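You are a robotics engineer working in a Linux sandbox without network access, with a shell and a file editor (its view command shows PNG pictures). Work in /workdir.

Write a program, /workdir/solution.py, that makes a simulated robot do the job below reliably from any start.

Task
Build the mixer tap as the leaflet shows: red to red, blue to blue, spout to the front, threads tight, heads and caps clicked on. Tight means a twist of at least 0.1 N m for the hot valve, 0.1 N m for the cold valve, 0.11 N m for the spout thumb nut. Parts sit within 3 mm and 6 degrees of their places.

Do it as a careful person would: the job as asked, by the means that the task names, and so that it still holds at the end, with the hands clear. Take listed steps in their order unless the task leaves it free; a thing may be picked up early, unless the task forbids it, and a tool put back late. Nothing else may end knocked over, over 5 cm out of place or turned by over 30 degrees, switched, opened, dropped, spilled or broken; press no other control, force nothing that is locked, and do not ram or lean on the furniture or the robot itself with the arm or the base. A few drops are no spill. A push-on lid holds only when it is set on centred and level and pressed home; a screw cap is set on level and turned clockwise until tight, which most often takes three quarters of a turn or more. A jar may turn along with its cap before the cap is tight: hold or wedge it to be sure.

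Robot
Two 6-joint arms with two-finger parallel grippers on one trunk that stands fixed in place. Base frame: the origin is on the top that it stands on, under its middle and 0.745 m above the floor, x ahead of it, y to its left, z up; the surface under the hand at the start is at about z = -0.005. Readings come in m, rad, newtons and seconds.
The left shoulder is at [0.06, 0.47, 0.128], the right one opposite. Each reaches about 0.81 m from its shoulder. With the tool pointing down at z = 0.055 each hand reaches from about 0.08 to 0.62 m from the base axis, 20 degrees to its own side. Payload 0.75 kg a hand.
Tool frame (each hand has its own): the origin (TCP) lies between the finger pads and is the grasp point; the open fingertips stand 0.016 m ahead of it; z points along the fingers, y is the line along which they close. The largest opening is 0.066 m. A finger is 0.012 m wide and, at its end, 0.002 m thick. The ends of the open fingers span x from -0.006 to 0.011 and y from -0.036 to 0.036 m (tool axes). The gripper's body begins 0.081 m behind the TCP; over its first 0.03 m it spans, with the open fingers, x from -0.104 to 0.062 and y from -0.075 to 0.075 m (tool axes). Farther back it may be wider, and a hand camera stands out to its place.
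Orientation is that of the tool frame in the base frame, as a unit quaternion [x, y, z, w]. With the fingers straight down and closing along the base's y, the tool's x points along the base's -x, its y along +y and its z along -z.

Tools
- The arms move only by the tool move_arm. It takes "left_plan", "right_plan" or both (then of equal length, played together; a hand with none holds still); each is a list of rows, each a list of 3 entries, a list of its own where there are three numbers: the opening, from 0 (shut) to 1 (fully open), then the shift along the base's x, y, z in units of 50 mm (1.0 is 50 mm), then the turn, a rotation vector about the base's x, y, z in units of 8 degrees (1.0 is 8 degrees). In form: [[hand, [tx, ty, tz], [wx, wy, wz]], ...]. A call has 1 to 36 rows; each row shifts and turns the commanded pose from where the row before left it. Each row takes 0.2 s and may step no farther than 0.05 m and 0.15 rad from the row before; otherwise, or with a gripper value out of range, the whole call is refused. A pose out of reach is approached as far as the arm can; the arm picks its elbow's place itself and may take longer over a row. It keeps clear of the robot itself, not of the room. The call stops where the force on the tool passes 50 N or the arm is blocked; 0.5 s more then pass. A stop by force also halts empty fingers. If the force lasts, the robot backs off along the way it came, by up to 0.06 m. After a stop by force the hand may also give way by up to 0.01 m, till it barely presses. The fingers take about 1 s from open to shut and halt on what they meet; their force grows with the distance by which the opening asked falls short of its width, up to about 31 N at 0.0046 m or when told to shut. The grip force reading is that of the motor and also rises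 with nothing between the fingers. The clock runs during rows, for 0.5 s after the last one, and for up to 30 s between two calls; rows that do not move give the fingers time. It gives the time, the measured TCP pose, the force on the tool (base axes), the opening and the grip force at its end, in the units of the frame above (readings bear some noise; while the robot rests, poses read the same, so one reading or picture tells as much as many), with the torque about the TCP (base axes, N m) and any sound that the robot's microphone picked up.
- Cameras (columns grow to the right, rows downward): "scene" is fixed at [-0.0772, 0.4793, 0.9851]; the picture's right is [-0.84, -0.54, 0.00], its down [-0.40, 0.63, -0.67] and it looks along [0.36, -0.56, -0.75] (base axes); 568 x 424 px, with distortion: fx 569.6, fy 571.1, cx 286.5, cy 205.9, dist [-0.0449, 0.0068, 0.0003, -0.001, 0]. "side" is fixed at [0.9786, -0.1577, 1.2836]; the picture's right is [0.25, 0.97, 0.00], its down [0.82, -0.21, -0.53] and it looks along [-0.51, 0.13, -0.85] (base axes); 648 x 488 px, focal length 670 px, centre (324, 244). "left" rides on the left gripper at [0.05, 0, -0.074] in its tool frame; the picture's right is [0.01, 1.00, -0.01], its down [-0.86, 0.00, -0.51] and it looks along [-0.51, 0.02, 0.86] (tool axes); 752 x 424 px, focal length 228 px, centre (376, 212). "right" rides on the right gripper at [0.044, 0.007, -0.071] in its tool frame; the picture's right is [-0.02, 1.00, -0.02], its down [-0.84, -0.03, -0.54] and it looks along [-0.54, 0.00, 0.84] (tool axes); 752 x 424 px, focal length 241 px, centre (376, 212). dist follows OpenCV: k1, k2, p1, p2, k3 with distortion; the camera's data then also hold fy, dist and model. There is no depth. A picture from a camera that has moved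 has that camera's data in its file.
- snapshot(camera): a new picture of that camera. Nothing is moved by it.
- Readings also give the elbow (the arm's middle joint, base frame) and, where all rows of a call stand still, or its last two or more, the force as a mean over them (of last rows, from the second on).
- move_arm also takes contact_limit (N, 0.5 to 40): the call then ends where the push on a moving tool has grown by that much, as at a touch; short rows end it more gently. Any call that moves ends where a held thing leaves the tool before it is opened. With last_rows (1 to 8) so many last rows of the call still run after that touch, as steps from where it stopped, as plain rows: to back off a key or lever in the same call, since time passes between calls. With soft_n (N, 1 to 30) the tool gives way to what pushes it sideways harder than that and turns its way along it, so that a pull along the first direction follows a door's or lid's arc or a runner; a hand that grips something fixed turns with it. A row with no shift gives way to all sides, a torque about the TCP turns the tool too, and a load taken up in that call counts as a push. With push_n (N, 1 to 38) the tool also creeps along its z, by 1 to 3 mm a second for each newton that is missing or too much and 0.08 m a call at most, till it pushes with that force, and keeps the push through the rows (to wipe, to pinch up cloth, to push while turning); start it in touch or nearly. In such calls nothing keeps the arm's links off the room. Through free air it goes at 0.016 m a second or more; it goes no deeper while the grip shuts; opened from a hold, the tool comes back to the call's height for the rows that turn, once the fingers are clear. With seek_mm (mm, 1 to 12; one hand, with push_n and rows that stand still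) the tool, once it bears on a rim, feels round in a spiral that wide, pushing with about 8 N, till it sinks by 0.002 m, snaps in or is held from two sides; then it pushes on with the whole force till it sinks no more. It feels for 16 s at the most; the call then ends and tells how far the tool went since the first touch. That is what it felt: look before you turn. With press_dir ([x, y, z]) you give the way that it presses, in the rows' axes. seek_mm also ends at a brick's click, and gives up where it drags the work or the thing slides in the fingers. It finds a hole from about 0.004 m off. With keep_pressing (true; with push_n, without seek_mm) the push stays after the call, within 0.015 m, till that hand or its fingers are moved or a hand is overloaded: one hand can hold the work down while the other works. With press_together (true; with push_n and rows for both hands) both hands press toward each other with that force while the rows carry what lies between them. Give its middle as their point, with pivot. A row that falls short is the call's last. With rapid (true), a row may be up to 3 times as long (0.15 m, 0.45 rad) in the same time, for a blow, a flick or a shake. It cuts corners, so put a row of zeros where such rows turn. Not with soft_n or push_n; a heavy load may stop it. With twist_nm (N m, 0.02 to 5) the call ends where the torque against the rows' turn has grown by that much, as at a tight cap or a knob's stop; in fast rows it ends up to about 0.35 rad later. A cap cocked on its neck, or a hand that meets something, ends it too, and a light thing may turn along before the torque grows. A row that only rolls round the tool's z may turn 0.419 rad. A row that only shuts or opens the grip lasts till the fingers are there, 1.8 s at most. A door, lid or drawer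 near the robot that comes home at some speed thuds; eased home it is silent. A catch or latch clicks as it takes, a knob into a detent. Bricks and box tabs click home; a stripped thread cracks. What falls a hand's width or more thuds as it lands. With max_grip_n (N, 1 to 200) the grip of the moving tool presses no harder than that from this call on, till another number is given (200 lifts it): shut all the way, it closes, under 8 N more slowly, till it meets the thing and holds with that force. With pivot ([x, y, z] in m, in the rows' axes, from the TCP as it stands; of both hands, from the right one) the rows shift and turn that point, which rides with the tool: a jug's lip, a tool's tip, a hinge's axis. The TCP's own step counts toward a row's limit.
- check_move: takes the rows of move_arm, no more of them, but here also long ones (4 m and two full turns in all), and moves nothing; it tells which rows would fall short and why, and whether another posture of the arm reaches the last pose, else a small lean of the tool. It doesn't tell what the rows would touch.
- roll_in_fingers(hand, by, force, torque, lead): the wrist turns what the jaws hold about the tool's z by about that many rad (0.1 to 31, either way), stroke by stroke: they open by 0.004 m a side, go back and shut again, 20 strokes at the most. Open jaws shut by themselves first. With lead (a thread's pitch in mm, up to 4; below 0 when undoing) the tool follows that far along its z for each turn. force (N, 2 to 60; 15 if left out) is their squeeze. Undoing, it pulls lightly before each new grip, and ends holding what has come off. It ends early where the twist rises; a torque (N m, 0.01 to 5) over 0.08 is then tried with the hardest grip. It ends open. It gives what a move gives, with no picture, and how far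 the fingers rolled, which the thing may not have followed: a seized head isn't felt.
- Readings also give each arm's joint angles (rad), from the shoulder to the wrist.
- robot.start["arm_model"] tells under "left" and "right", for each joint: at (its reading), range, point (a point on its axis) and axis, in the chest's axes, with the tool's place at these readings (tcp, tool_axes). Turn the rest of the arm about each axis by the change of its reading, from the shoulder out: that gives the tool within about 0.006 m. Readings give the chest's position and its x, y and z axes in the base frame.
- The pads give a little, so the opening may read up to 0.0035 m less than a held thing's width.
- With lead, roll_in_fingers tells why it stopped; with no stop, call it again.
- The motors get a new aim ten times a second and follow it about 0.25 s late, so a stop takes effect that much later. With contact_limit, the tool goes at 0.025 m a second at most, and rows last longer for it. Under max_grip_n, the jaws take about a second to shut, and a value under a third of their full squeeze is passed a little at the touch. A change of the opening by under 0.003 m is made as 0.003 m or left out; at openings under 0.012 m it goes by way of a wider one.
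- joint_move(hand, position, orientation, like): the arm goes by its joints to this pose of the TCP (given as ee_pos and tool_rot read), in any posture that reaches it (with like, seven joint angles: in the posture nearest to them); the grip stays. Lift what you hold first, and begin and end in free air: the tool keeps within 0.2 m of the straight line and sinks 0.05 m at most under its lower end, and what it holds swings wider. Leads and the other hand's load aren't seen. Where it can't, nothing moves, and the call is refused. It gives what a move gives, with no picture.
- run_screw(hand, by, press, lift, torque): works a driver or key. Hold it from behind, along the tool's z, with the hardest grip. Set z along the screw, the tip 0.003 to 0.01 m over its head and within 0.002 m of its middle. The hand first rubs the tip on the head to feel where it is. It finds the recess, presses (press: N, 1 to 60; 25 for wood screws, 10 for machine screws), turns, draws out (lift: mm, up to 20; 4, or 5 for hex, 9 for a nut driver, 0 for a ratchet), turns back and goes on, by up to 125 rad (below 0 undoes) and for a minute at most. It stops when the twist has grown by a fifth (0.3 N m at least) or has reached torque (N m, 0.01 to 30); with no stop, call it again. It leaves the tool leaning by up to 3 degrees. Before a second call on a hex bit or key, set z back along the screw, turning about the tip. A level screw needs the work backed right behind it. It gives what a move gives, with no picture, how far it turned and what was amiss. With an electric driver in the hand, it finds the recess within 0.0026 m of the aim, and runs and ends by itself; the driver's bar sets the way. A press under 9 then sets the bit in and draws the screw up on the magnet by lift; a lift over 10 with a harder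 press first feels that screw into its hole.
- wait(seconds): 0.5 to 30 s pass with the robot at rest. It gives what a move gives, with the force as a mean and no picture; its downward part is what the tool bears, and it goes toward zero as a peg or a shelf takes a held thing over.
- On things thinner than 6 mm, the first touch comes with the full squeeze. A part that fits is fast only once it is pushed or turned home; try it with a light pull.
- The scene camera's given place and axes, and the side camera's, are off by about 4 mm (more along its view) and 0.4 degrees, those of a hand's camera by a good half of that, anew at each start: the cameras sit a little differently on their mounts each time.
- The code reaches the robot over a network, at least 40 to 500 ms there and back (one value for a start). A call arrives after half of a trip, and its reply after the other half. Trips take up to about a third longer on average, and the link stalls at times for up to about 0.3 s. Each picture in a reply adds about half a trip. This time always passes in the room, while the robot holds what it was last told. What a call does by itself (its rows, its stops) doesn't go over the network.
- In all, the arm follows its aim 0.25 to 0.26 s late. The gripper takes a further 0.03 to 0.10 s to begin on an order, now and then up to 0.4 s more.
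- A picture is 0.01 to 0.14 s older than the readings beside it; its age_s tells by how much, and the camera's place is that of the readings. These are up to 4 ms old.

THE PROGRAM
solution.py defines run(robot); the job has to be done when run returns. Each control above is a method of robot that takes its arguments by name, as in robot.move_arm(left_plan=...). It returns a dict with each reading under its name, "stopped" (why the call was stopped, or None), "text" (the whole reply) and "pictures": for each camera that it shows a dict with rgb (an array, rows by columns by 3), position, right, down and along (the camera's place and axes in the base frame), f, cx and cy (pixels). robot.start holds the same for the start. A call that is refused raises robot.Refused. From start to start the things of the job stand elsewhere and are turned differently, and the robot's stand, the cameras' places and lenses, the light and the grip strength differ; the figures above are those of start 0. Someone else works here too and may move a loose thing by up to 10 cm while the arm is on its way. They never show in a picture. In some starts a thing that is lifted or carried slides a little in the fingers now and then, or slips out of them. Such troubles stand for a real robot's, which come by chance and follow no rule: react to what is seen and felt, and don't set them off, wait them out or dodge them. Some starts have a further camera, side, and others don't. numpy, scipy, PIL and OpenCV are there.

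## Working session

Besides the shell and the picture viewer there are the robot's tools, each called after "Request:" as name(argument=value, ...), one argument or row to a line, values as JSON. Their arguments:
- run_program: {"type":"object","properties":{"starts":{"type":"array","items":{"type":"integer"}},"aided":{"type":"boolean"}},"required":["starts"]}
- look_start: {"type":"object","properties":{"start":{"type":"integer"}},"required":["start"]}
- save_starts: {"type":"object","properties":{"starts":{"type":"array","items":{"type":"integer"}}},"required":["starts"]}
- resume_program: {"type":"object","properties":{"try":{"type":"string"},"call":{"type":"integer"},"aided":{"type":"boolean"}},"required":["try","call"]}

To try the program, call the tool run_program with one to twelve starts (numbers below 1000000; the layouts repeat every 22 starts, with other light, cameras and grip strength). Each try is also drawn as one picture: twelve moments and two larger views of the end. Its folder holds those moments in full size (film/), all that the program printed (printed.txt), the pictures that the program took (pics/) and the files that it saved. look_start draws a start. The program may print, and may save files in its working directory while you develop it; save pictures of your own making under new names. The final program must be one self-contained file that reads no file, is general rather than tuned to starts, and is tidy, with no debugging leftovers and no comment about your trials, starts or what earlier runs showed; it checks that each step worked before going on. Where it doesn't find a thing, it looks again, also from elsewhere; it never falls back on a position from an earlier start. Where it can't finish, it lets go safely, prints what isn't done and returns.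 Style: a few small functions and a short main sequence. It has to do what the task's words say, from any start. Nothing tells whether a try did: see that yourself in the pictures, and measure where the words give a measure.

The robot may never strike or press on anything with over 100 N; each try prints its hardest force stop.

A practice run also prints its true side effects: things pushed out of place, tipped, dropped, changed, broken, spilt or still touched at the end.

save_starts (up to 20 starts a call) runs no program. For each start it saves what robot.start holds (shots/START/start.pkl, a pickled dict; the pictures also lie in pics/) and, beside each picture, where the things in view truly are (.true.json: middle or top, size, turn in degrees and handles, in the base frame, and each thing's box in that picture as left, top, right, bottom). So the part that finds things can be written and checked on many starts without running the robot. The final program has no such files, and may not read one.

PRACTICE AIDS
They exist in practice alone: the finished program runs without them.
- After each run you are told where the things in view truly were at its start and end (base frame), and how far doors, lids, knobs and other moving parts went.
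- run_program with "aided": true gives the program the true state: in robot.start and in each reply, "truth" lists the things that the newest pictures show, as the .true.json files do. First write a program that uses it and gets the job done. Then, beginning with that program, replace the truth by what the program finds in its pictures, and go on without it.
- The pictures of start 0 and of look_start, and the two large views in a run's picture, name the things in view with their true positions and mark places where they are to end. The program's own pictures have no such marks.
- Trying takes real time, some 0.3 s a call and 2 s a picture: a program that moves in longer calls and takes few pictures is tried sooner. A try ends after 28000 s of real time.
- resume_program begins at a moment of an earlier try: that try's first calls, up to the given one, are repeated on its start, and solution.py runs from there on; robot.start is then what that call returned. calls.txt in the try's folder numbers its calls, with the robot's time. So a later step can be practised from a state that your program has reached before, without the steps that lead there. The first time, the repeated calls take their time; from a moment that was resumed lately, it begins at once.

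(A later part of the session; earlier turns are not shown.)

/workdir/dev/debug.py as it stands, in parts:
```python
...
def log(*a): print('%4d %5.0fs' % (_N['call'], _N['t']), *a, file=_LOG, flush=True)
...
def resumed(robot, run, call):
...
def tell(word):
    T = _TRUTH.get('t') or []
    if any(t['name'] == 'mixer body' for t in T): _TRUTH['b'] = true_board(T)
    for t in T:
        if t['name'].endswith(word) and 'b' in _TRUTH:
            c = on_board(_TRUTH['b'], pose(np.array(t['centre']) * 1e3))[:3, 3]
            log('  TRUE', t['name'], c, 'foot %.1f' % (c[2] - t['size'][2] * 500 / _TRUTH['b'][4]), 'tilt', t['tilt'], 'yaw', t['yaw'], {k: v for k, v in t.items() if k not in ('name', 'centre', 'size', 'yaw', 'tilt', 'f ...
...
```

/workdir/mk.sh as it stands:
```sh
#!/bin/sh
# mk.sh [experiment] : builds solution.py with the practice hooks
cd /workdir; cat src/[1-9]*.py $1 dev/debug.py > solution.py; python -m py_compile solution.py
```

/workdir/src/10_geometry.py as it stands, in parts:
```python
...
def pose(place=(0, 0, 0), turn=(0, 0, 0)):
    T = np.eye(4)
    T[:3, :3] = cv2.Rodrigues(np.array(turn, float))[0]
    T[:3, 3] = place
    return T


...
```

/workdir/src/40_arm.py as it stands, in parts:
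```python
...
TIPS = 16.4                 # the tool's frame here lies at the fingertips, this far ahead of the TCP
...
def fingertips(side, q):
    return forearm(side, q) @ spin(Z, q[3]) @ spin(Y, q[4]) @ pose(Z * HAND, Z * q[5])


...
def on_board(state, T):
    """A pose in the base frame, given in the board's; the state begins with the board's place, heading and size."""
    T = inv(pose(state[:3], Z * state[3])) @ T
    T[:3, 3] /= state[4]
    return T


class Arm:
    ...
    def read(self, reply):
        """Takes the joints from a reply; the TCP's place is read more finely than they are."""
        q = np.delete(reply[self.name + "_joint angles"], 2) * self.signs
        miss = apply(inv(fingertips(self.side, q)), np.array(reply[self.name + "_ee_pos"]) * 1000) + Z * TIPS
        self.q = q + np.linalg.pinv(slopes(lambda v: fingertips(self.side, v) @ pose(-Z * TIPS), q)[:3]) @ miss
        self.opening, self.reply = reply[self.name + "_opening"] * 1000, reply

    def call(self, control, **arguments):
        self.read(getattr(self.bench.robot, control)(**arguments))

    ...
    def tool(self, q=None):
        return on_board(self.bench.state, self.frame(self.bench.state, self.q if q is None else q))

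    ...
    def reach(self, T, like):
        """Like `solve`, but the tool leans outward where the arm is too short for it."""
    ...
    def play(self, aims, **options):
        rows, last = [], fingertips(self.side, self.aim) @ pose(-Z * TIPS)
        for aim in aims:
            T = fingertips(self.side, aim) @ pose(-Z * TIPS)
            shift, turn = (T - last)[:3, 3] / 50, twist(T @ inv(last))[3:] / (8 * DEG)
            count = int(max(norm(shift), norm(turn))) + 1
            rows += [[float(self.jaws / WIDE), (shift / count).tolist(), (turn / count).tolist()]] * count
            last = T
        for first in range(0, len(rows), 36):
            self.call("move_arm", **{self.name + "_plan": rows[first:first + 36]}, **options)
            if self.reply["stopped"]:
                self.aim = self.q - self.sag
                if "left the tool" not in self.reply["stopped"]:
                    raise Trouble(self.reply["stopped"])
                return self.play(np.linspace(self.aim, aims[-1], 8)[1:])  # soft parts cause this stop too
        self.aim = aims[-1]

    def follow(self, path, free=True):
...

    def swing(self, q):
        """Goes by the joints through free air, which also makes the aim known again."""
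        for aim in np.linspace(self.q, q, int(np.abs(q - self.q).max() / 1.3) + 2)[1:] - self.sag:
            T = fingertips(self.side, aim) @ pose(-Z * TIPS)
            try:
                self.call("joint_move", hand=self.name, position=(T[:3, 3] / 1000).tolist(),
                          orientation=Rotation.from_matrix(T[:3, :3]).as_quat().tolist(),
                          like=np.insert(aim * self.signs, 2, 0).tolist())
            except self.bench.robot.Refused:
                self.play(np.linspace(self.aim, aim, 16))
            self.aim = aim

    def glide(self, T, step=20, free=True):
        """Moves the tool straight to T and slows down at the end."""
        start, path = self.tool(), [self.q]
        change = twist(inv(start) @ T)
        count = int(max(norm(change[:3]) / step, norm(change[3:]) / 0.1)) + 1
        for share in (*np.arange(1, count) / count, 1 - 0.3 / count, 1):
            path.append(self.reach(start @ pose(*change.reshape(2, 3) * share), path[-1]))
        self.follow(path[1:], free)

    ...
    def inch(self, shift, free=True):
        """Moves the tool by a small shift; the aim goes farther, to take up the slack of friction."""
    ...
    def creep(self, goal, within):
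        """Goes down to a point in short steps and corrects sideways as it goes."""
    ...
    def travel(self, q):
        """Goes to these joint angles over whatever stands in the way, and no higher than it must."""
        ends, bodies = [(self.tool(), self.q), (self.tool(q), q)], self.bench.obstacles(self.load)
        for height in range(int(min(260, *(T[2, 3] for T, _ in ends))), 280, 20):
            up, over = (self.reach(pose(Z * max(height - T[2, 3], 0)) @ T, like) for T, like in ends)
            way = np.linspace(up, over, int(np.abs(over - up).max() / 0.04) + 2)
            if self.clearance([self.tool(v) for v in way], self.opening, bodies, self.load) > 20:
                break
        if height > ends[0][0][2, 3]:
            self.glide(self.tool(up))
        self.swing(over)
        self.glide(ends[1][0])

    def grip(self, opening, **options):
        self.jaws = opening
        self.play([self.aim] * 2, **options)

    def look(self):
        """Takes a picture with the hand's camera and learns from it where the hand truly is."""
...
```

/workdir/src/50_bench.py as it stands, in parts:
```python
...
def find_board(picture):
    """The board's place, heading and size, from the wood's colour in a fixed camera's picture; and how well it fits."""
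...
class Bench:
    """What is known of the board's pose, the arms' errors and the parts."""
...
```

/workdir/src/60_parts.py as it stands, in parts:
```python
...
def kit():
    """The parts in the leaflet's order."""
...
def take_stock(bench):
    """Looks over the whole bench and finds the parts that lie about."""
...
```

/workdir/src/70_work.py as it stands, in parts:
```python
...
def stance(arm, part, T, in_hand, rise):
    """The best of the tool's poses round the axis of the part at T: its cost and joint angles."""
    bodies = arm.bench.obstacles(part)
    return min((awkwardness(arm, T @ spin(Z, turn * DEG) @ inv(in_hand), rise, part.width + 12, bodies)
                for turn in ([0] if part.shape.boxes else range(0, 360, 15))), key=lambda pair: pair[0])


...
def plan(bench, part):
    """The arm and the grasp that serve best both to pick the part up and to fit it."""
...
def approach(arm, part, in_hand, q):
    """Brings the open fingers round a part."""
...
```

View /workdir/v/a.png

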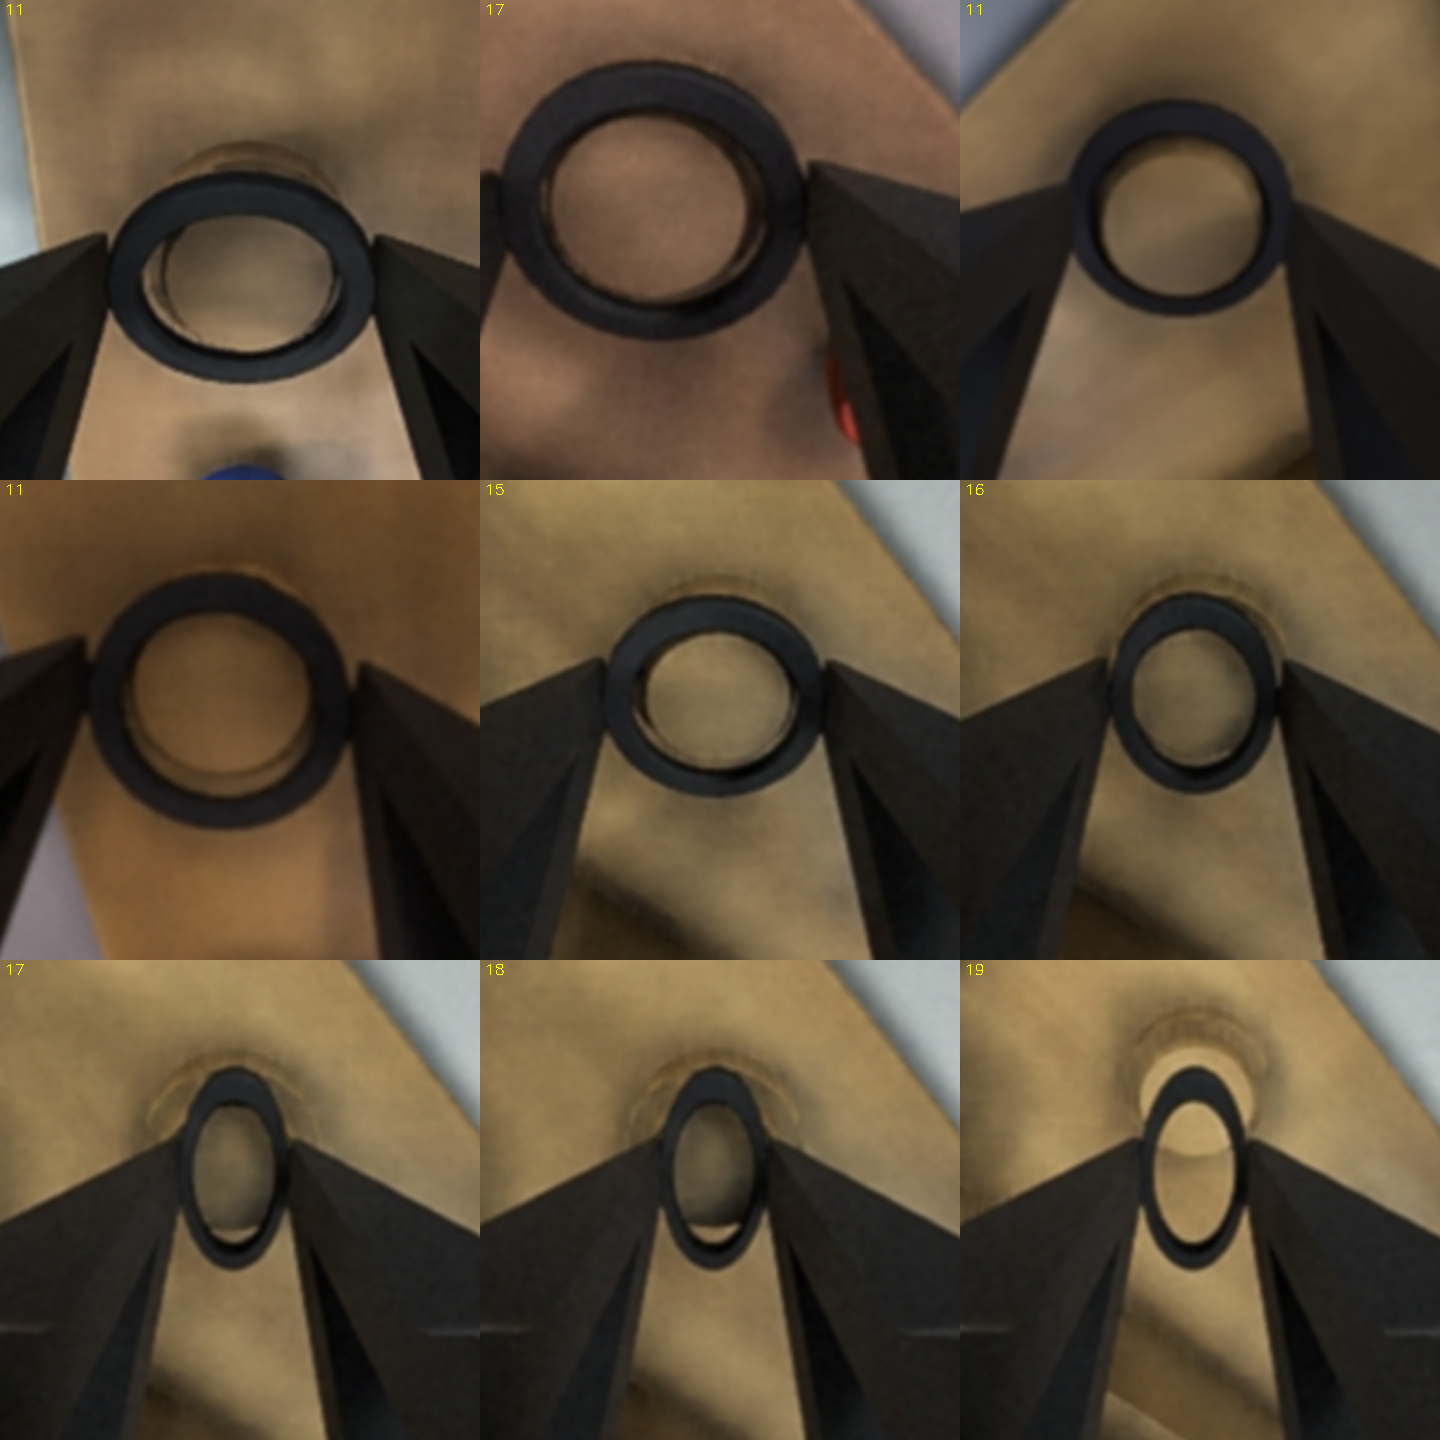

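```bash
cd /workdir && cat > dev/x4.py <<'E'
def run(robot):
    bench = Bench(robot, kit())
    bench.state[:5] = find_board(robot.start['pictures']['scene'])[1]
    take_stock(bench)
    k=int(round(robot.start['right_ee_pos'][0]*1e4))%3
    for part,(F,w) in zip(bench.parts[:2],[[(10,28),(200,28)],[(200,24),(10,24)],[(200,27),(15,0)]][k]):
        part.depth=5.5
        _, arm, in_hand, q = plan(bench, part)
        approach(arm, part, in_hand, q)
        log('TEST',F,w)
        arm.grip(w*bench.state[4],max_grip_n=F)
        start=arm.tool();L=[]
        part.in_hand=inv(start)@part.pose; arm.load=part; part.pose=None
        for i in range(9):
            arm.inch(np.r_[0.6*(start-arm.tool())[:2,3],1.5]); L.append('%.1f: %.1f %.1fN'%(arm.tool()[2,3],arm.opening/bench.state[4],arm.reply[arm.name+'_gripper_force']))
        log('UP',' | '.join(L))
        arm.glide(pose(Z*45)@start,6)
        arm.look();tell('seal');log('OPEN',arm.opening/bench.state[4],arm.reply[arm.name+'_gripper_force'],arm.tool()[:3,3])
        q = stance(arm, part, part.seat, part.in_hand, part.rise + 10)[1];T=arm.tool(q);T[2,3]=94.3
        arm.travel(arm.reach(pose(Z*35)@T,q));arm.look();arm.glide(pose(Z*12)@T);arm.look();arm.creep(T[:3,3]+Z*3,.5);arm.look();tell('seal')
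        arm.grip(50);arm.look();tell('seal')
        arm.glide(pose(Z*45)@T); arm.load=None;part.pose=part.seat
E
./mk.sh dev/x4.py
```

```text
(no output)
```

Request:
run_program(
  starts=[0,3,8],
  aided=true,
)

```text
start 0: the program ran to its end; ended at 195 s after 121 calls; force stops 0; side effects: none; picture: runs/022_start0/film.png
truly, at the start (base frame, m): valve seal middle [0.202, 0.02, 0.017], turned 78.0 degrees; valve shroud middle [0.384, -0.225, 0.018], turned 87.0 degrees; valve seal middle [0.224, -0.183, 0.017], turned 91.0 degrees; valve shroud middle [0.298, -0.272, 0.018], turned 48.0 degrees; spout bearing middle [0.292, -0.343, 0.018], turned -91.0 degrees; swivel spout middle [0.417, -0.065, 0.038], turned 6.0 degrees; hot valve middle [0.467, 0.142, 0.017], turned 30.0 degrees; hot tap head middle [0.372, 0.099, 0.024], turned -82.0 degrees; hot index cap middle [0.216, -0.134, 0.015], turned 103.0 degrees; cold valve middle [0.448, -0.409, 0.008], turned -82.0 degrees; cold tap head middle [0.262, 0.097, 0.024], turned 21.0 degrees; cold index cap middle [0.208, -0.036, 0.015], turned 125.0 degrees; spout thumb nut middle [0.436, -0.337, 0.016], turned 59.0 degrees; mixer body middle [0.315, -0.071, 0.084], turned -84.0 degrees; mixer tap board middle [0.315, -0.071, 0.018], turned -84.0 degrees
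truly, at the end (base frame, m): valve seal middle [0.202, 0.02, 0.017], turned 69.0 degrees; valve shroud middle [0.384, -0.225, 0.018], turned 87.0 degrees; valve seal middle [0.234, -0.191, 0.019], turned 83.0 degrees; valve shroud middle [0.298, -0.272, 0.018], turned 48.0 degrees; spout bearing middle [0.292, -0.343, 0.018], turned -91.0 degrees; swivel spout middle [0.417, -0.065, 0.038], turned 6.0 degrees; hot valve middle [0.467, 0.142, 0.017], turned 30.0 degrees; hot tap head middle [0.372, 0.099, 0.024], turned -82.0 degrees; hot index cap middle [0.216, -0.134, 0.015], turned 103.0 degrees; cold valve middle [0.448, -0.409, 0.008], turned -82.0 degrees; cold tap head middle [0.262, 0.097, 0.024], turned 21.0 degrees; cold index cap middle [0.208, -0.036, 0.015], turned 125.0 degrees; spout thumb nut middle [0.436, -0.337, 0.016], turned 59.0 degrees; mixer body middle [0.314, -0.07, 0.084], turned -84.0 degrees; mixer tap board middle [0.315, -0.07, 0.018], turned -84.0 degrees; mixer tap leaflet middle [0.587, -0.045, 0.128], turned -85.0 degrees

start 3: the program ran to its end; ended at 170 s after 118 calls; force stops 0; side effects: none; picture: runs/022_start3/film.png
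truly, at the start (base frame, m): valve seal middle [0.244, 0.022, 0.019], turned -88.0 degrees; valve shroud middle [0.316, 0.125, 0.019], turned -26.0 degrees; valve seal middle [0.223, -0.168, 0.019], turned 69.0 degrees; valve shroud middle [0.296, -0.271, 0.019], turned 9.0 degrees; spout bearing middle [0.254, -0.328, 0.019], turned -81.0 degrees; swivel spout middle [0.424, -0.099, 0.038], turned -6.0 degrees; hot valve middle [0.207, 0.101, 0.013], turned 88.0 degrees; hot tap head middle [0.407, -0.255, 0.024], turned -116.0 degrees; hot index cap middle [0.237, -0.058, 0.016], turned -166.0 degrees; cold valve middle [0.448, -0.357, 0.01], turned -14.0 degrees; cold tap head middle [0.438, 0.055, 0.024], turned -123.0 degrees; cold index cap middle [0.225, -0.124, 0.016], turned 28.0 degrees; spout thumb nut middle [0.259, -0.398, 0.006], turned -123.0 degrees; mixer body middle [0.329, -0.084, 0.081], turned -96.0 degrees; mixer tap board middle [0.329, -0.084, 0.019], turned -96.0 degrees; mixer tap leaflet middle [0.594, -0.141, 0.13], turned -97.0 degrees
truly, at the end (base frame, m): valve seal middle [0.244, 0.022, 0.019], turned -89.0 degrees; valve shroud middle [0.315, 0.125, 0.019], turned -26.0 degrees; valve seal middle [0.228, -0.17, 0.02], turned 106.0 degrees; valve shroud middle [0.295, -0.27, 0.019], turned 9.0 degrees; spout bearing middle [0.254, -0.328, 0.019], turned -81.0 degrees; swivel spout middle [0.423, -0.099, 0.038], turned -6.0 degrees; hot valve middle [0.207, 0.1, 0.013], turned 85.0 degrees; hot tap head middle [0.407, -0.255, 0.024], turned -116.0 degrees; hot index cap middle [0.237, -0.057, 0.016], turned -166.0 degrees; cold valve middle [0.448, -0.357, 0.01], turned -14.0 degrees; cold tap head middle [0.438, 0.055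, 0.024], turned -123.0 degrees; cold index cap middle [0.224, -0.124, 0.016], turned 28.0 degrees; spout thumb nut middle [0.259, -0.398, 0.006], turned -123.0 degrees; mixer body middle [0.329, -0.083, 0.081], turned -96.0 degrees; mixer tap board middle [0.329, -0.083, 0.019], turned -96.0 degrees; mixer tap leaflet middle [0.594, -0.141, 0.13], turned -97.0 degrees

start 8: the program ran to its end; ended at 169 s after 114 calls; force stops 0; side effects: none; picture: runs/022_start8/film.png
truly, at the start (base frame, m): valve seal middle [0.24, 0.063, 0.018], turned -98.0 degrees; valve shroud middle [0.331, 0.141, 0.019], turned -123.0 degrees; valve seal middle [0.254, -0.14, 0.018], turned 82.0 degrees; valve shroud middle [0.356, -0.22, 0.019], turned 55.0 degrees; spout bearing middle [0.314, -0.302, 0.018], turned -59.0 degrees; swivel spout middle [0.45, -0.031, 0.039], turned 4.0 degrees; hot valve middle [0.518, 0.252, 0.008], turned 67.0 degrees; hot tap head middle [0.452, -0.218, 0.024], turned 76.0 degrees; hot index cap middle [0.249, -0.085, 0.015], turned 15.0 degrees; cold valve middle [0.416, -0.35, 0.012], turned -133.0 degrees; cold tap head middle [0.415, 0.133, 0.024], turned -126.0 degrees; cold index cap middle [0.243, -0.014, 0.015], turned 156.0 degrees; spout thumb nut middle [0.228, -0.252, 0.017], turned -11.0 degrees; mixer body middle [0.348, -0.032, 0.084], turned -86.0 degrees; mixer tap board middle [0.348, -0.032, 0.019], turned -86.0 degrees; mixer tap leaflet middle [0.614, -0.021, 0.128], turned -86.0 degrees
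truly, at the end (base frame, m): valve seal middle [0.236, 0.058, 0.019], turned -100.0 degrees; valve shroud middle [0.331, 0.14, 0.019], turned -123.0 degrees; valve seal middle [0.253, -0.141, 0.018], turned 85.0 degrees; valve shroud middle [0.355, -0.221, 0.019], turned 55.0 degrees; spout bearing middle [0.314, -0.303, 0.018], turned -59.0 degrees; swivel spout middle [0.45, -0.032, 0.039], turned 4.0 degrees; hot valve middle [0.518, 0.252, 0.008], turned 67.0 degrees; hot tap head middle [0.451, -0.219, 0.024], turned 76.0 degrees; hot index cap middle [0.248, -0.086, 0.015], turned 15.0 degrees; cold valve middle [0.416, -0.35, 0.012], turned -133.0 degrees; cold tap head middle [0.414, 0.133, 0.024], turned -126.0 degrees; cold index cap middle [0.242, -0.015, 0.015], turned 156.0 degrees; spout thumb nut middle [0.228, -0.253, 0.017], turned -11.0 degrees; mixer body middle [0.348, -0.033, 0.084], turned -86.0 degrees; mixer tap board middle [0.348, -0.033, 0.019], turned -86.0 degrees; mixer tap leaflet middle [0.614, -0.021, 0.128], turned -86.0 degrees
```

```bash
cd /workdir && for s in 0 3 8; do echo == $s; grep -E "TEST|UP|OPEN|grip 50|TRUE|CRASH|sink" runs/022_start$s/log.txt | grep -v "foot [78]\.. tilt 0" | cut -c13-230; done
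```

```text
== 0
TEST 10 28
UP 4.4: 37.3 7.9N | 5.1: 37.3 8.4N | 5.9: 37.3 8.1N | 6.9: 37.3 9.0N | 8.2: 37.3 9.1N | 10.6: 36.4 11.4N | 12.9: 27.6 1.9N | 13.1: 27.3 0.0N | 13.4: 27.6 0.2N
OPEN 27.332177192467572 0.0 [-100.6   98.3   46.8]
  grip 50.0 {} -> 49.8 0.0 tool [ 1.5 89.  97.2] scale 1.021
TEST 200 28
UP 4.6: 36.7 26.8N | 5.1: 36.7 27.0N | 7.1: 36.7 26.8N | 8.5: 36.7 26.6N | 9.2: 26.4 0.1N | 9.3: 26.4 0.4N | 10.3: 26.4 0.6N | 11.8: 26.4 0.6N | 12.4: 26.4 0.8N
  TRUE valve seal [ -91.1 -108.5   11.6] foot 9.7 tilt 32 yaw 83.0 {}
OPEN 26.417593568371657 0.1 [ -97.1 -101.7   49.4]
  TRUE valve seal [ -90.2 -109.5   11.6] foot 9.7 tilt 32 yaw 83.0 {}
  grip 50.0 {} -> 49.8 0.0 tool [  0.2 -90.4  94.2] scale 1.022
  TRUE valve seal [ -90.2 -109.5   11.6] foot 9.7 tilt 32 yaw 83.0 {}
== 3
TEST 200 24
UP 4.9: 36.9 29.9N | 5.8: 36.9 29.9N | 8.1: 36.9 29.3N | 9.7: 35.8 30.2N | 10.2: 26.2 8.5N | 10.4: 26.2 8.8N | 13.0: 26.2 9.9N | 15.2: 23.1 0.5N | 16.4: 23.8 0.6N
OPEN 23.131128394091807 0.1 [-97.6  98.3  47.7]
  grip 50.0 {} -> 49.9 0.0 tool [  3.1  86.6 103.6] scale 0.956
TEST 10 24
UP 6.4: 37.4 9.0N | 8.0: 37.4 8.8N | 8.8: 37.4 9.0N | 10.5: 37.4 9.4N | 12.7: 37.4 9.6N | 13.6: 37.1 11.7N | 17.5: 25.1 0.1N | 15.2: 25.1 0.0N | 15.9: 25.1 0.1N
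  TRUE valve seal [ -95.3 -101.3   11.5] foot 9.4 tilt 33 yaw 106.0 {}
OPEN 25.091638958003582 0.0 [-98.6 -99.5  50.1]
  TRUE valve seal [ -95.3 -101.3   11.5] foot 9.4 tilt 33 yaw 106.0 {}
  grip 50.0 {} -> 50.2 0.1 tool [ -2.6 -86.8  97.1] scale 0.957
  TRUE valve seal [ -95.3 -101.3   11.5] foot 9.4 tilt 33 yaw 106.0 {}
== 8
TEST 200 27
UP 3.5: 36.9 32.9N | 4.3: 36.9 33.4N | 5.9: 36.9 32.9N | 7.1: 36.9 33.5N | 8.6: 29.9 9.9N | 8.9: 29.6 9.5N | 9.6: 29.4 8.2N | 12.9: 27.2 1.5N | 13.9: 27.2 0.5N
  TRUE valve seal [-106.7   94.1   22.2] foot 20.2 tilt 15 yaw -106.0 {}
OPEN 27.148537980137522 0.9 [-98.2  98.4  46.7]
  TRUE valve seal [-107.8   92.2   11.3] foot 9.4 tilt 32 yaw -103.0 {}
  grip 50.0 {} -> 50.6 0.1 tool [ 1.4 87.7 96.2] scale 1.017
  TRUE valve seal [-107.8   92.2   11.3] foot 9.4 tilt 32 yaw -103.0 {}
TEST 15 0
UP 4.5: 37.1 12.8N | 5.6: 37.1 12.2N | 7.4: 37.1 12.6N | 8.9: 37.1 12.9N | 11.0: 26.0 13.2N | 11.0: 26.0 12.7N | 11.1: 26.0 12.9N | 11.3: 26.0 12.6N | 11.4: 26.0 12.8N
  TRUE valve seal [-103.5   96.9   11.3] foot 9.4 tilt 32 yaw -100.0 {}
OPEN 0.0 0.0 [-101.1  -96.8   47.8]
  TRUE valve seal [-103.5   96.9   11.3] foot 9.4 tilt 32 yaw -100.0 {}
  grip 50.0 {} -> 12.2 0.0 tool [  1.6 -88.6  96.1] scale 1.017
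  TRUE valve seal [-103.5   97.8   11.3] foot 9.4 tilt 32 yaw -100.0 {}
```

```bash
cd /workdir && grep -E "TEST|PLAN" runs/022_start0/log.txt | cut -c1-120; cat > dev/x5.py <<'E'
def run(robot):
    bench = resumed(robot,'022_start0',45); arm=bench.arms[0] if abs(bench.arms[0].tool()[2,3])<50 else bench.arms[1]; s=bench.state[4]
    def show(w):
        arm.look(); T=[t for t in _TRUTH['t'] if t['name']=='valve seal']; tell('xx')
        C=[(on_board(bench.state, pose(np.array(t['centre'])*1e3))[:3,3],t['tilt']) for t in T]
        log('S',w,_N['pic'],'tool',arm.tool()[:3,3],'open %.1f'%(arm.opening/s),arm.reply[arm.name+'_gripper_force'],[c for c in C if c[0][1]>0])
    arm.grip(27*s,max_grip_n=200);start=arm.tool();show('grip')
    for i in range(16):
        if arm.tool()[2,3]>15: break
        arm.inch(np.r_[0.6*(start-arm.tool())[:2,3],1.5]);show('up')
    arm.grip(0,max_grip_n=10);show('shut')
    for i in range(3):
        arm.inch(Z*1.5);show('up')
    arm.glide(pose(Z*45)@start,6);show('high')
    T=pose((-20,45,0))@start;T[2,3]=1.5
    arm.glide(pose(Z*40)@T);arm.glide(pose(Z*10)@T);arm.creep(T[:3,3],2);show('down')
    for w in (22,26,30,34,45): arm.grip(w*s);show('open')
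    arm.grip(0,max_grip_n=1);show('1N')
    for i in range(3): arm.call('wait',seconds=1);show('wait')
    arm.glide(pose(Z*30)@T,5);show('high')
    arm.call('wait',seconds=5);show('wait')
E
./mk.sh dev/x5.py
```

```text
  33    48s PLAN hot seal [-100.0 100.0 8.0 lean 0.0 to 0] cost 0.9 left hand [-2.5 0.0 3.5 lean 0.0 to 180] q [-1.3  0.
  45    80s TEST 10 28
  72   121s PLAN cold seal [-100.0 -100.0 8.0 lean 0.0 to 0] cost 1.0 right hand [-2.5 0.0 3.5 lean 0.0 to 180] q [1.  0
  84   140s TEST 200 28
```

Request:
resume_program(
  try="022_start0",
  call=45,
  aided=true,
)

```text
start 0: the program ran to its end; ended at 162 s after 62 calls; force stops 0; side effects: none; picture: runs/023_start0/film.png
truly, at the start (base frame, m): valve seal middle [0.202, 0.02, 0.017], turned 78.0 degrees; valve shroud middle [0.384, -0.225, 0.018], turned 87.0 degrees; valve seal middle [0.224, -0.183, 0.017], turned 91.0 degrees; valve shroud middle [0.298, -0.272, 0.018], turned 48.0 degrees; spout bearing middle [0.292, -0.343, 0.018], turned -91.0 degrees; swivel spout middle [0.417, -0.065, 0.038], turned 6.0 degrees; hot valve middle [0.467, 0.142, 0.017], turned 30.0 degrees; hot tap head middle [0.372, 0.099, 0.024], turned -82.0 degrees; hot index cap middle [0.216, -0.134, 0.015], turned 103.0 degrees; cold valve middle [0.448, -0.409, 0.008], turned -82.0 degrees; cold tap head middle [0.262, 0.097, 0.024], turned 21.0 degrees; cold index cap middle [0.208, -0.036, 0.015], turned 125.0 degrees; spout thumb nut middle [0.436, -0.337, 0.016], turned 59.0 degrees; mixer body middle [0.315, -0.071, 0.084], turned -84.0 degrees; mixer tap board middle [0.315, -0.071, 0.018], turned -84.0 degrees
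truly, at the end (base frame, m): valve seal middle [0.202, 0.02, 0.017], turned 75.0 degrees; valve shroud middle [0.384, -0.225, 0.018], turned 87.0 degrees; valve seal middle [0.224, -0.183, 0.017], turned 91.0 degrees; valve shroud middle [0.298, -0.272, 0.018], turned 48.0 degrees; spout bearing middle [0.292, -0.343, 0.018], turned -91.0 degrees; swivel spout middle [0.417, -0.065, 0.038], turned 6.0 degrees; hot valve middle [0.467, 0.142, 0.017], turned 30.0 degrees; hot tap head middle [0.372, 0.099, 0.024], turned -82.0 degrees; hot index cap middle [0.216, -0.134, 0.015], turned 103.0 degrees; cold valve middle [0.448, -0.409, 0.008], turned -82.0 degrees; cold tap head middle [0.262, 0.097, 0.024], turned 21.0 degrees; cold index cap middle [0.208, -0.036, 0.015], turned 125.0 degrees; spout thumb nut middle [0.436, -0.337, 0.016], turned 59.0 degrees; mixer body middle [0.315, -0.071, 0.084], turned -84.0 degrees; mixer tap board middle [0.315, -0.071, 0.018], turned -84.0 degrees; mixer tap leaflet middle [0.587, -0.045, 0.128], turned -85.0 degrees
```

```bash
cd /workdir && R=$(ls -d runs/* | tail -1); echo $R; grep -E " S |CRASH|!" -A0 $R/log.txt | grep -v '^--' | cut -c13-150
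```

```text
runs/023_start0
S grip 1 tool [-100.6   97.8    4.8] open 36.7 29.3 [(array([-102.8,   99.3,    8.8]), 0)]
S up 2 tool [-100.8   98.7    4.9] open 36.7 29.8 [(array([-102.7,  100.3,    9.9]), 1)]
S up 3 tool [-100.8   98.7    4.9] open 36.7 29.9 [(array([-102.7,  100.3,   10. ]), 1)]
S up 4 tool [-100.7   98.7    6.1] open 36.7 29.5 [(array([-102.7,  100.3,   10.9]), 1)]
S up 5 tool [-100.5   97.7    7.5] open 36.7 30.1 [(array([-102.9,   99.4,   12. ]), 1)]
S up 6 tool [-100.4   97.3    9.7] open 36.7 29.3 [(array([-102.8,   99.4,   14. ]), 1)]
   ! move_arm stopped in row 3 (left hand): the held thing left the tool; the commanded pose is now the measured one ['stopped in row 3 (l
S up 7 tool [-100.5   97.2   11.1] open 26.2 7.8 [(array([-102.9,   99.4,   17. ]), 0)]
S up 8 tool [-100.5   97.3   11.3] open 26.2 7.9 [(array([-102.9,   99.5,   17.1]), 0)]
S up 9 tool [-100.4   97.6   14. ] open 26.2 7.9 [(array([-102.8,  100.4,   17.1]), 0)]
S up 10 tool [-100.2   98.4   15.1] open 25.6 1.9 [(array([-102.7,  101.4,   17.2]), 0)]
   ! move_arm stopped in row 1 (left hand): the held thing left the tool; the commanded pose is now the measured one ['stopped in row 1 (l
S shut 11 tool [-98.7  95.9  18.8] open 0.0 12.2 [(array([-102.9,   99.5,    9.4]), 0)]
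S up 12 tool [-98.9  97.2  19.2] open 0.0 12.4 [(array([-102.9,   99.4,    9.3]), 0)]
S up 13 tool [-98.9  96.9  21.5] open 0.0 12.5 [(array([-103. ,   99.4,    9.3]), 0)]
S up 14 tool [-98.8  96.9  22.9] open 0.0 12.1 [(array([-103. ,   99.4,    9.4]), 0)]
S high 15 tool [-100.3   98.6   45.5] open 0.0 12.8 [(array([-103. ,   99.4,    9.4]), 0)]
S down 16 tool [-120.6  142.5    2.1] open 0.0 12.1 [(array([-103.2,   99.3,    9.9]), 0)]
S open 17 tool [-120.9  142.9    0.9] open 21.5 0.0 [(array([-103.2,   99.4,   10. ]), 0)]
S open 18 tool [-120.8  143.1    0.7] open 26.5 0.1 [(array([-103.2,   99.4,   10. ]), 0)]
S open 19 tool [-121.6  143.     0.7] open 30.3 0.0 [(array([-103.1,   99.4,    9.8]), 0)]
S open 20 tool [-121.3  143.2    0.6] open 34.4 0.1 [(array([-103.1,   99.4,    9.8]), 0)]
S open 21 tool [-121.2  143.4    0.6] open 45.0 0.0 [(array([-103.1,   99.4,    9.8]), 0)]
S 1N 22 tool [-122.8  143.    -0.4] open 0.0 12.0 [(array([-103.1,   99.4,    9.9]), 0)]
S wait 23 tool [-122.8  143.    -0.4] open 0.0 12.3 [(array([-103.1,   99.4,    9.9]), 0)]
S wait 24 tool [-122.8  143.    -0.4] open 0.0 12.6 [(array([-103.1,   99.4,    9.9]), 0)]
S wait 25 tool [-122.8  143.    -0.4] open 0.0 12.7 [(array([-103.1,   99.4,    9.9]), 0)]
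S high 26 tool [-120.7  144.6   27.6] open 0.0 12.4 [(array([-103.1,   99.4,    9.8]), 0)]
S wait 27 tool [-120.7  144.6   27.6] open 0.0 12.3 [(array([-103.1,   99.4,    9.8]), 0)]
```

```bash
cd /workdir && python - <<'E'
s=open('src/40_arm.py').read()
s=s.replace("""(shift / count).tolist(), (turn / count).tolist()]] * count""","""*np.round([shift / count, turn / count], 6).tolist()]] * count""")
s=s.replace("""                return self.play(np.linspace(self.aim, aims[-1], 8)[1:])  # soft parts cause this stop too
        self.aim = aims[-1]
""","""                return self.jump(aims[-1])  # soft parts cause this stop too
        self.aim = aims[-1]

    def jump(self, aim):
        \"\"\"Goes to an aim by the joints, which also makes it known again after a stop.\"\"\"
        T = fingertips(self.side, aim) @ pose(-Z * TIPS)
        try:
            self.call("joint_move", hand=self.name, position=(T[:3, 3] / 1000).tolist(),
                      orientation=Rotation.from_matrix(T[:3, :3]).as_quat().tolist(),
                      like=np.insert(aim * self.signs, 2, 0).tolist())
        except self.bench.robot.Refused:
            self.play(np.linspace(self.aim, aim, 16))
        self.aim = aim
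""")
a=s.index("    def swing"); b=s.index("    def glide")
s=s[:a]+s[b:]
s=s.replace("""        self.swing(over)
""","""        for between in np.linspace(self.q, over, int(np.abs(over - self.q).max() / 1.3) + 2)[1:]:
            self.jump(between - self.sag)
""")
open('src/40_arm.py','w').write(s)
s=open('dev/x5.py').read()
a=s.index("    arm.grip(27*s"); b=s.index("    arm.glide(pose(Z*45)@start")
s=s[:a]+"""    start=arm.tool()
    for i in range(20):
        arm.grip(0,max_grip_n=15);show('shut')
        if arm.opening<22*s: break
        if arm.opening<30*s: arm.grip(29*s);show('loose')
        arm.inch(np.r_[0.6*(start-arm.tool())[:2,3],1.3]);show('up')
"""+s[b:]
open('dev/x5.py','w').write(s)
E
./mk.sh dev/x5.py
```

```text
(no output)
```

Request:
resume_program(
  try="022_start0",
  call=45,
  aided=true,
)

```text
start 0: the program ran to its end; ended at 177 s after 78 calls; force stops 0; side effects: none; picture: runs/024_start0/film.png
truly, at the start (base frame, m): valve seal middle [0.202, 0.02, 0.017], turned 78.0 degrees; valve shroud middle [0.384, -0.225, 0.018], turned 87.0 degrees; valve seal middle [0.224, -0.183, 0.017], turned 91.0 degrees; valve shroud middle [0.298, -0.272, 0.018], turned 48.0 degrees; spout bearing middle [0.292, -0.343, 0.018], turned -91.0 degrees; swivel spout middle [0.417, -0.065, 0.038], turned 6.0 degrees; hot valve middle [0.467, 0.142, 0.017], turned 30.0 degrees; hot tap head middle [0.372, 0.099, 0.024], turned -82.0 degrees; hot index cap middle [0.216, -0.134, 0.015], turned 103.0 degrees; cold valve middle [0.448, -0.409, 0.008], turned -82.0 degrees; cold tap head middle [0.262, 0.097, 0.024], turned 21.0 degrees; cold index cap middle [0.208, -0.036, 0.015], turned 125.0 degrees; spout thumb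 nut middle [0.436, -0.337, 0.016], turned 59.0 degrees; mixer body middle [0.315, -0.071, 0.084], turned -84.0 degrees; mixer tap board middle [0.315, -0.071, 0.018], turned -84.0 degrees
truly, at the end (base frame, m): valve seal middle [0.177, 0.064, 0.009], turned 89.0 degrees; valve shroud middle [0.385, -0.225, 0.018], turned 87.0 degrees; valve seal middle [0.224, -0.183, 0.017], turned 91.0 degrees; valve shroud middle [0.298, -0.273, 0.018], turned 48.0 degrees; spout bearing middle [0.292, -0.343, 0.018], turned -91.0 degrees; swivel spout middle [0.417, -0.065, 0.038], turned 6.0 degrees; hot valve middle [0.467, 0.142, 0.017], turned 30.0 degrees; hot tap head middle [0.372, 0.099, 0.024], turned -82.0 degrees; hot index cap middle [0.216, -0.134, 0.015], turned 103.0 degrees; cold valve middle [0.448, -0.409, 0.008], turned -82.0 degrees; cold tap head middle [0.262, 0.097, 0.024], turned 21.0 degrees; cold index cap middle [0.208, -0.036, 0.015], turned 125.0 degrees; spout thumb nut middle [0.436, -0.337, 0.016], turned 59.0 degrees; mixer body middle [0.315, -0.071, 0.084], turned -84.0 degrees; mixer tap board middle [0.315, -0.071, 0.018], turned -84.0 degrees; mixer tap leaflet middle [0.587, -0.045, 0.128], turned -85.0 degrees
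```

```bash
cd /workdir && R=$(ls -d runs/* | tail -1); echo $R; grep -E " S |CRASH|!|REFU" -A0 $R/log.txt | grep -v '^--' | cut -c13-150 | sed 's/array//; s/  */ /g'
```

```text
runs/024_start0
S shut 1 tool [-100.9 98.5 3.9] open 37.0 15.1 [(([-102.7, 100.3, 9. ]), 0)]
S up 2 tool [-100.9 99. 4. ] open 37.0 15.6 [(([-103.7, 100.5, 9.9]), 1)]
S shut 3 tool [-100.9 99. 4. ] open 37.0 14.7 [(([-103.7, 100.5, 10. ]), 1)]
S up 4 tool [-100.7 98.2 5.3] open 37.0 15.1 [(([-102.9, 99.4, 11.1]), 1)]
S shut 5 tool [-100.7 98.2 5.3] open 37.0 14.8 [(([-102.9, 99.4, 11.1]), 1)]
S up 6 tool [-100.7 98.4 5.7] open 37.0 15.3 [(([-102.9, 99.4, 11.2]), 1)]
S shut 7 tool [-100.7 98.3 5.7] open 37.0 15.1 [(([-102.9, 99.4, 11.2]), 1)]
S up 8 tool [-100.5 97.5 7.2] open 37.0 15.2 [(([-103. , 98.5, 13.2]), 1)]
S shut 9 tool [-100.5 97.5 7.2] open 37.0 15.0 [(([-103. , 98.5, 13.2]), 1)]
S up 10 tool [-100.4 97.3 8.2] open 37.0 15.5 [(([-103. , 98.5, 14.2]), 1)]
S shut 11 tool [-100.4 97.4 8.2] open 37.0 15.2 [(([-103. , 98.5, 14.2]), 1)]
 ! move_arm stopped in row 3 (left hand): the held thing left the tool; the commanded pose is now the measured one ['stopped in row 3 (l
S up 12 tool [-100.6 96.8 9.6] open 26.2 15.0 [(([-102.9, 98.5, 22. ]), 1)]
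S shut 13 tool [-100.6 96.5 9.6] open 26.2 15.1 [(([-103. , 97.5, 21.9]), 1)]
S loose 14 tool [-100.7 96.3 9.6] open 29.1 0.5 [(([-102.1, 97.4, 19.1]), 9)]
S up 15 tool [-100.2 96.8 11. ] open 29.1 0.8 [(([-102. , 98.4, 21.1]), 9)]
S shut 16 tool [-100.6 96.7 11. ] open 26.2 13.9 [(([-102. , 98.4, 20.1]), 10)]
S loose 17 tool [-100.5 95.9 10.9] open 29.1 0.6 [(([-102.1, 97.5, 20.2]), 10)]
S up 18 tool [-100.2 97.3 11.4] open 29.1 0.5 [(([-101.9, 99.4, 20.2]), 10)]
S shut 19 tool [-100.6 97.4 11.6] open 25.9 13.7 [(([-101.9, 99.4, 20.3]), 11)]
S loose 20 tool [-100. 97.3 12.5] open 27.0 1.4 [(([-101.9, 99.5, 16.4]), 1)]
S up 21 tool [-99.8 96.7 12.6] open 27.6 0.6 [(([-102. , 98.5, 17.4]), 0)]
S shut 22 tool [-98.8 95.7 15.2] open 17.3 13.8 [(([-101.1, 98.4, 17.4]), 0)]
S high 23 tool [-100.3 99.1 47.5] open 17.0 13.6 [(([-102.7, 101.5, 49.9]), 1)]
S down 24 tool [-120.4 143. 1.1] open 17.0 13.9 [(([-123.3, 145.3, 3.1]), 2)]
S open 25 tool [-120.4 143.1 0.8] open 20.6 2.7 [(([-122.3, 145.2, 2.1]), 0)]
S open 26 tool [-120.6 143.2 -0. ] open 27.0 0.3 [(([-123.2, 145.4, 2.1]), 0)]
S open 27 tool [-121.4 143.1 -0. ] open 30.3 1.7 [(([-124.2, 145.5, 2.1]), 0)]
S open 28 tool [-120.8 143.5 -0. ] open 34.4 1.7 [(([-123.2, 145.4, 2.1]), 0)]
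S open 29 tool [-121.6 143.3 0. ] open 45.0 0.2 [(([-123.2, 145.4, 2. ]), 0)]
S 1N 30 tool [-121.3 144.1 -0.4] open 36.7 1.0 [(([-124.1, 145.5, 2. ]), 0)]
S wait 31 tool [-121.3 144.1 -0.4] open 36.7 1.6 [(([-123.2, 145.4, 2. ]), 0)]
S wait 32 tool [-121.3 144.1 -0.4] open 36.4 0.6 [(([-123.1, 145.4, 2. ]), 0)]
S wait 33 tool [-121.3 144.1 -0.4] open 36.4 1.1 [(([-123.1, 145.4, 2. ]), 0)]
 ! move_arm stopped in row 9 (left hand): the held thing left the tool; the commanded pose is now the measured one ['stopped in row 9 (l
S high 34 tool [-119.6 143. 30.8] open 0.3 0.1 [(([-122.1, 145.3, 1.9]), 0)]
S wait 35 tool [-119.6 143. 30.8] open 0.3 0.0 [(([-122.1, 145.3, 1.9]), 0)]
```

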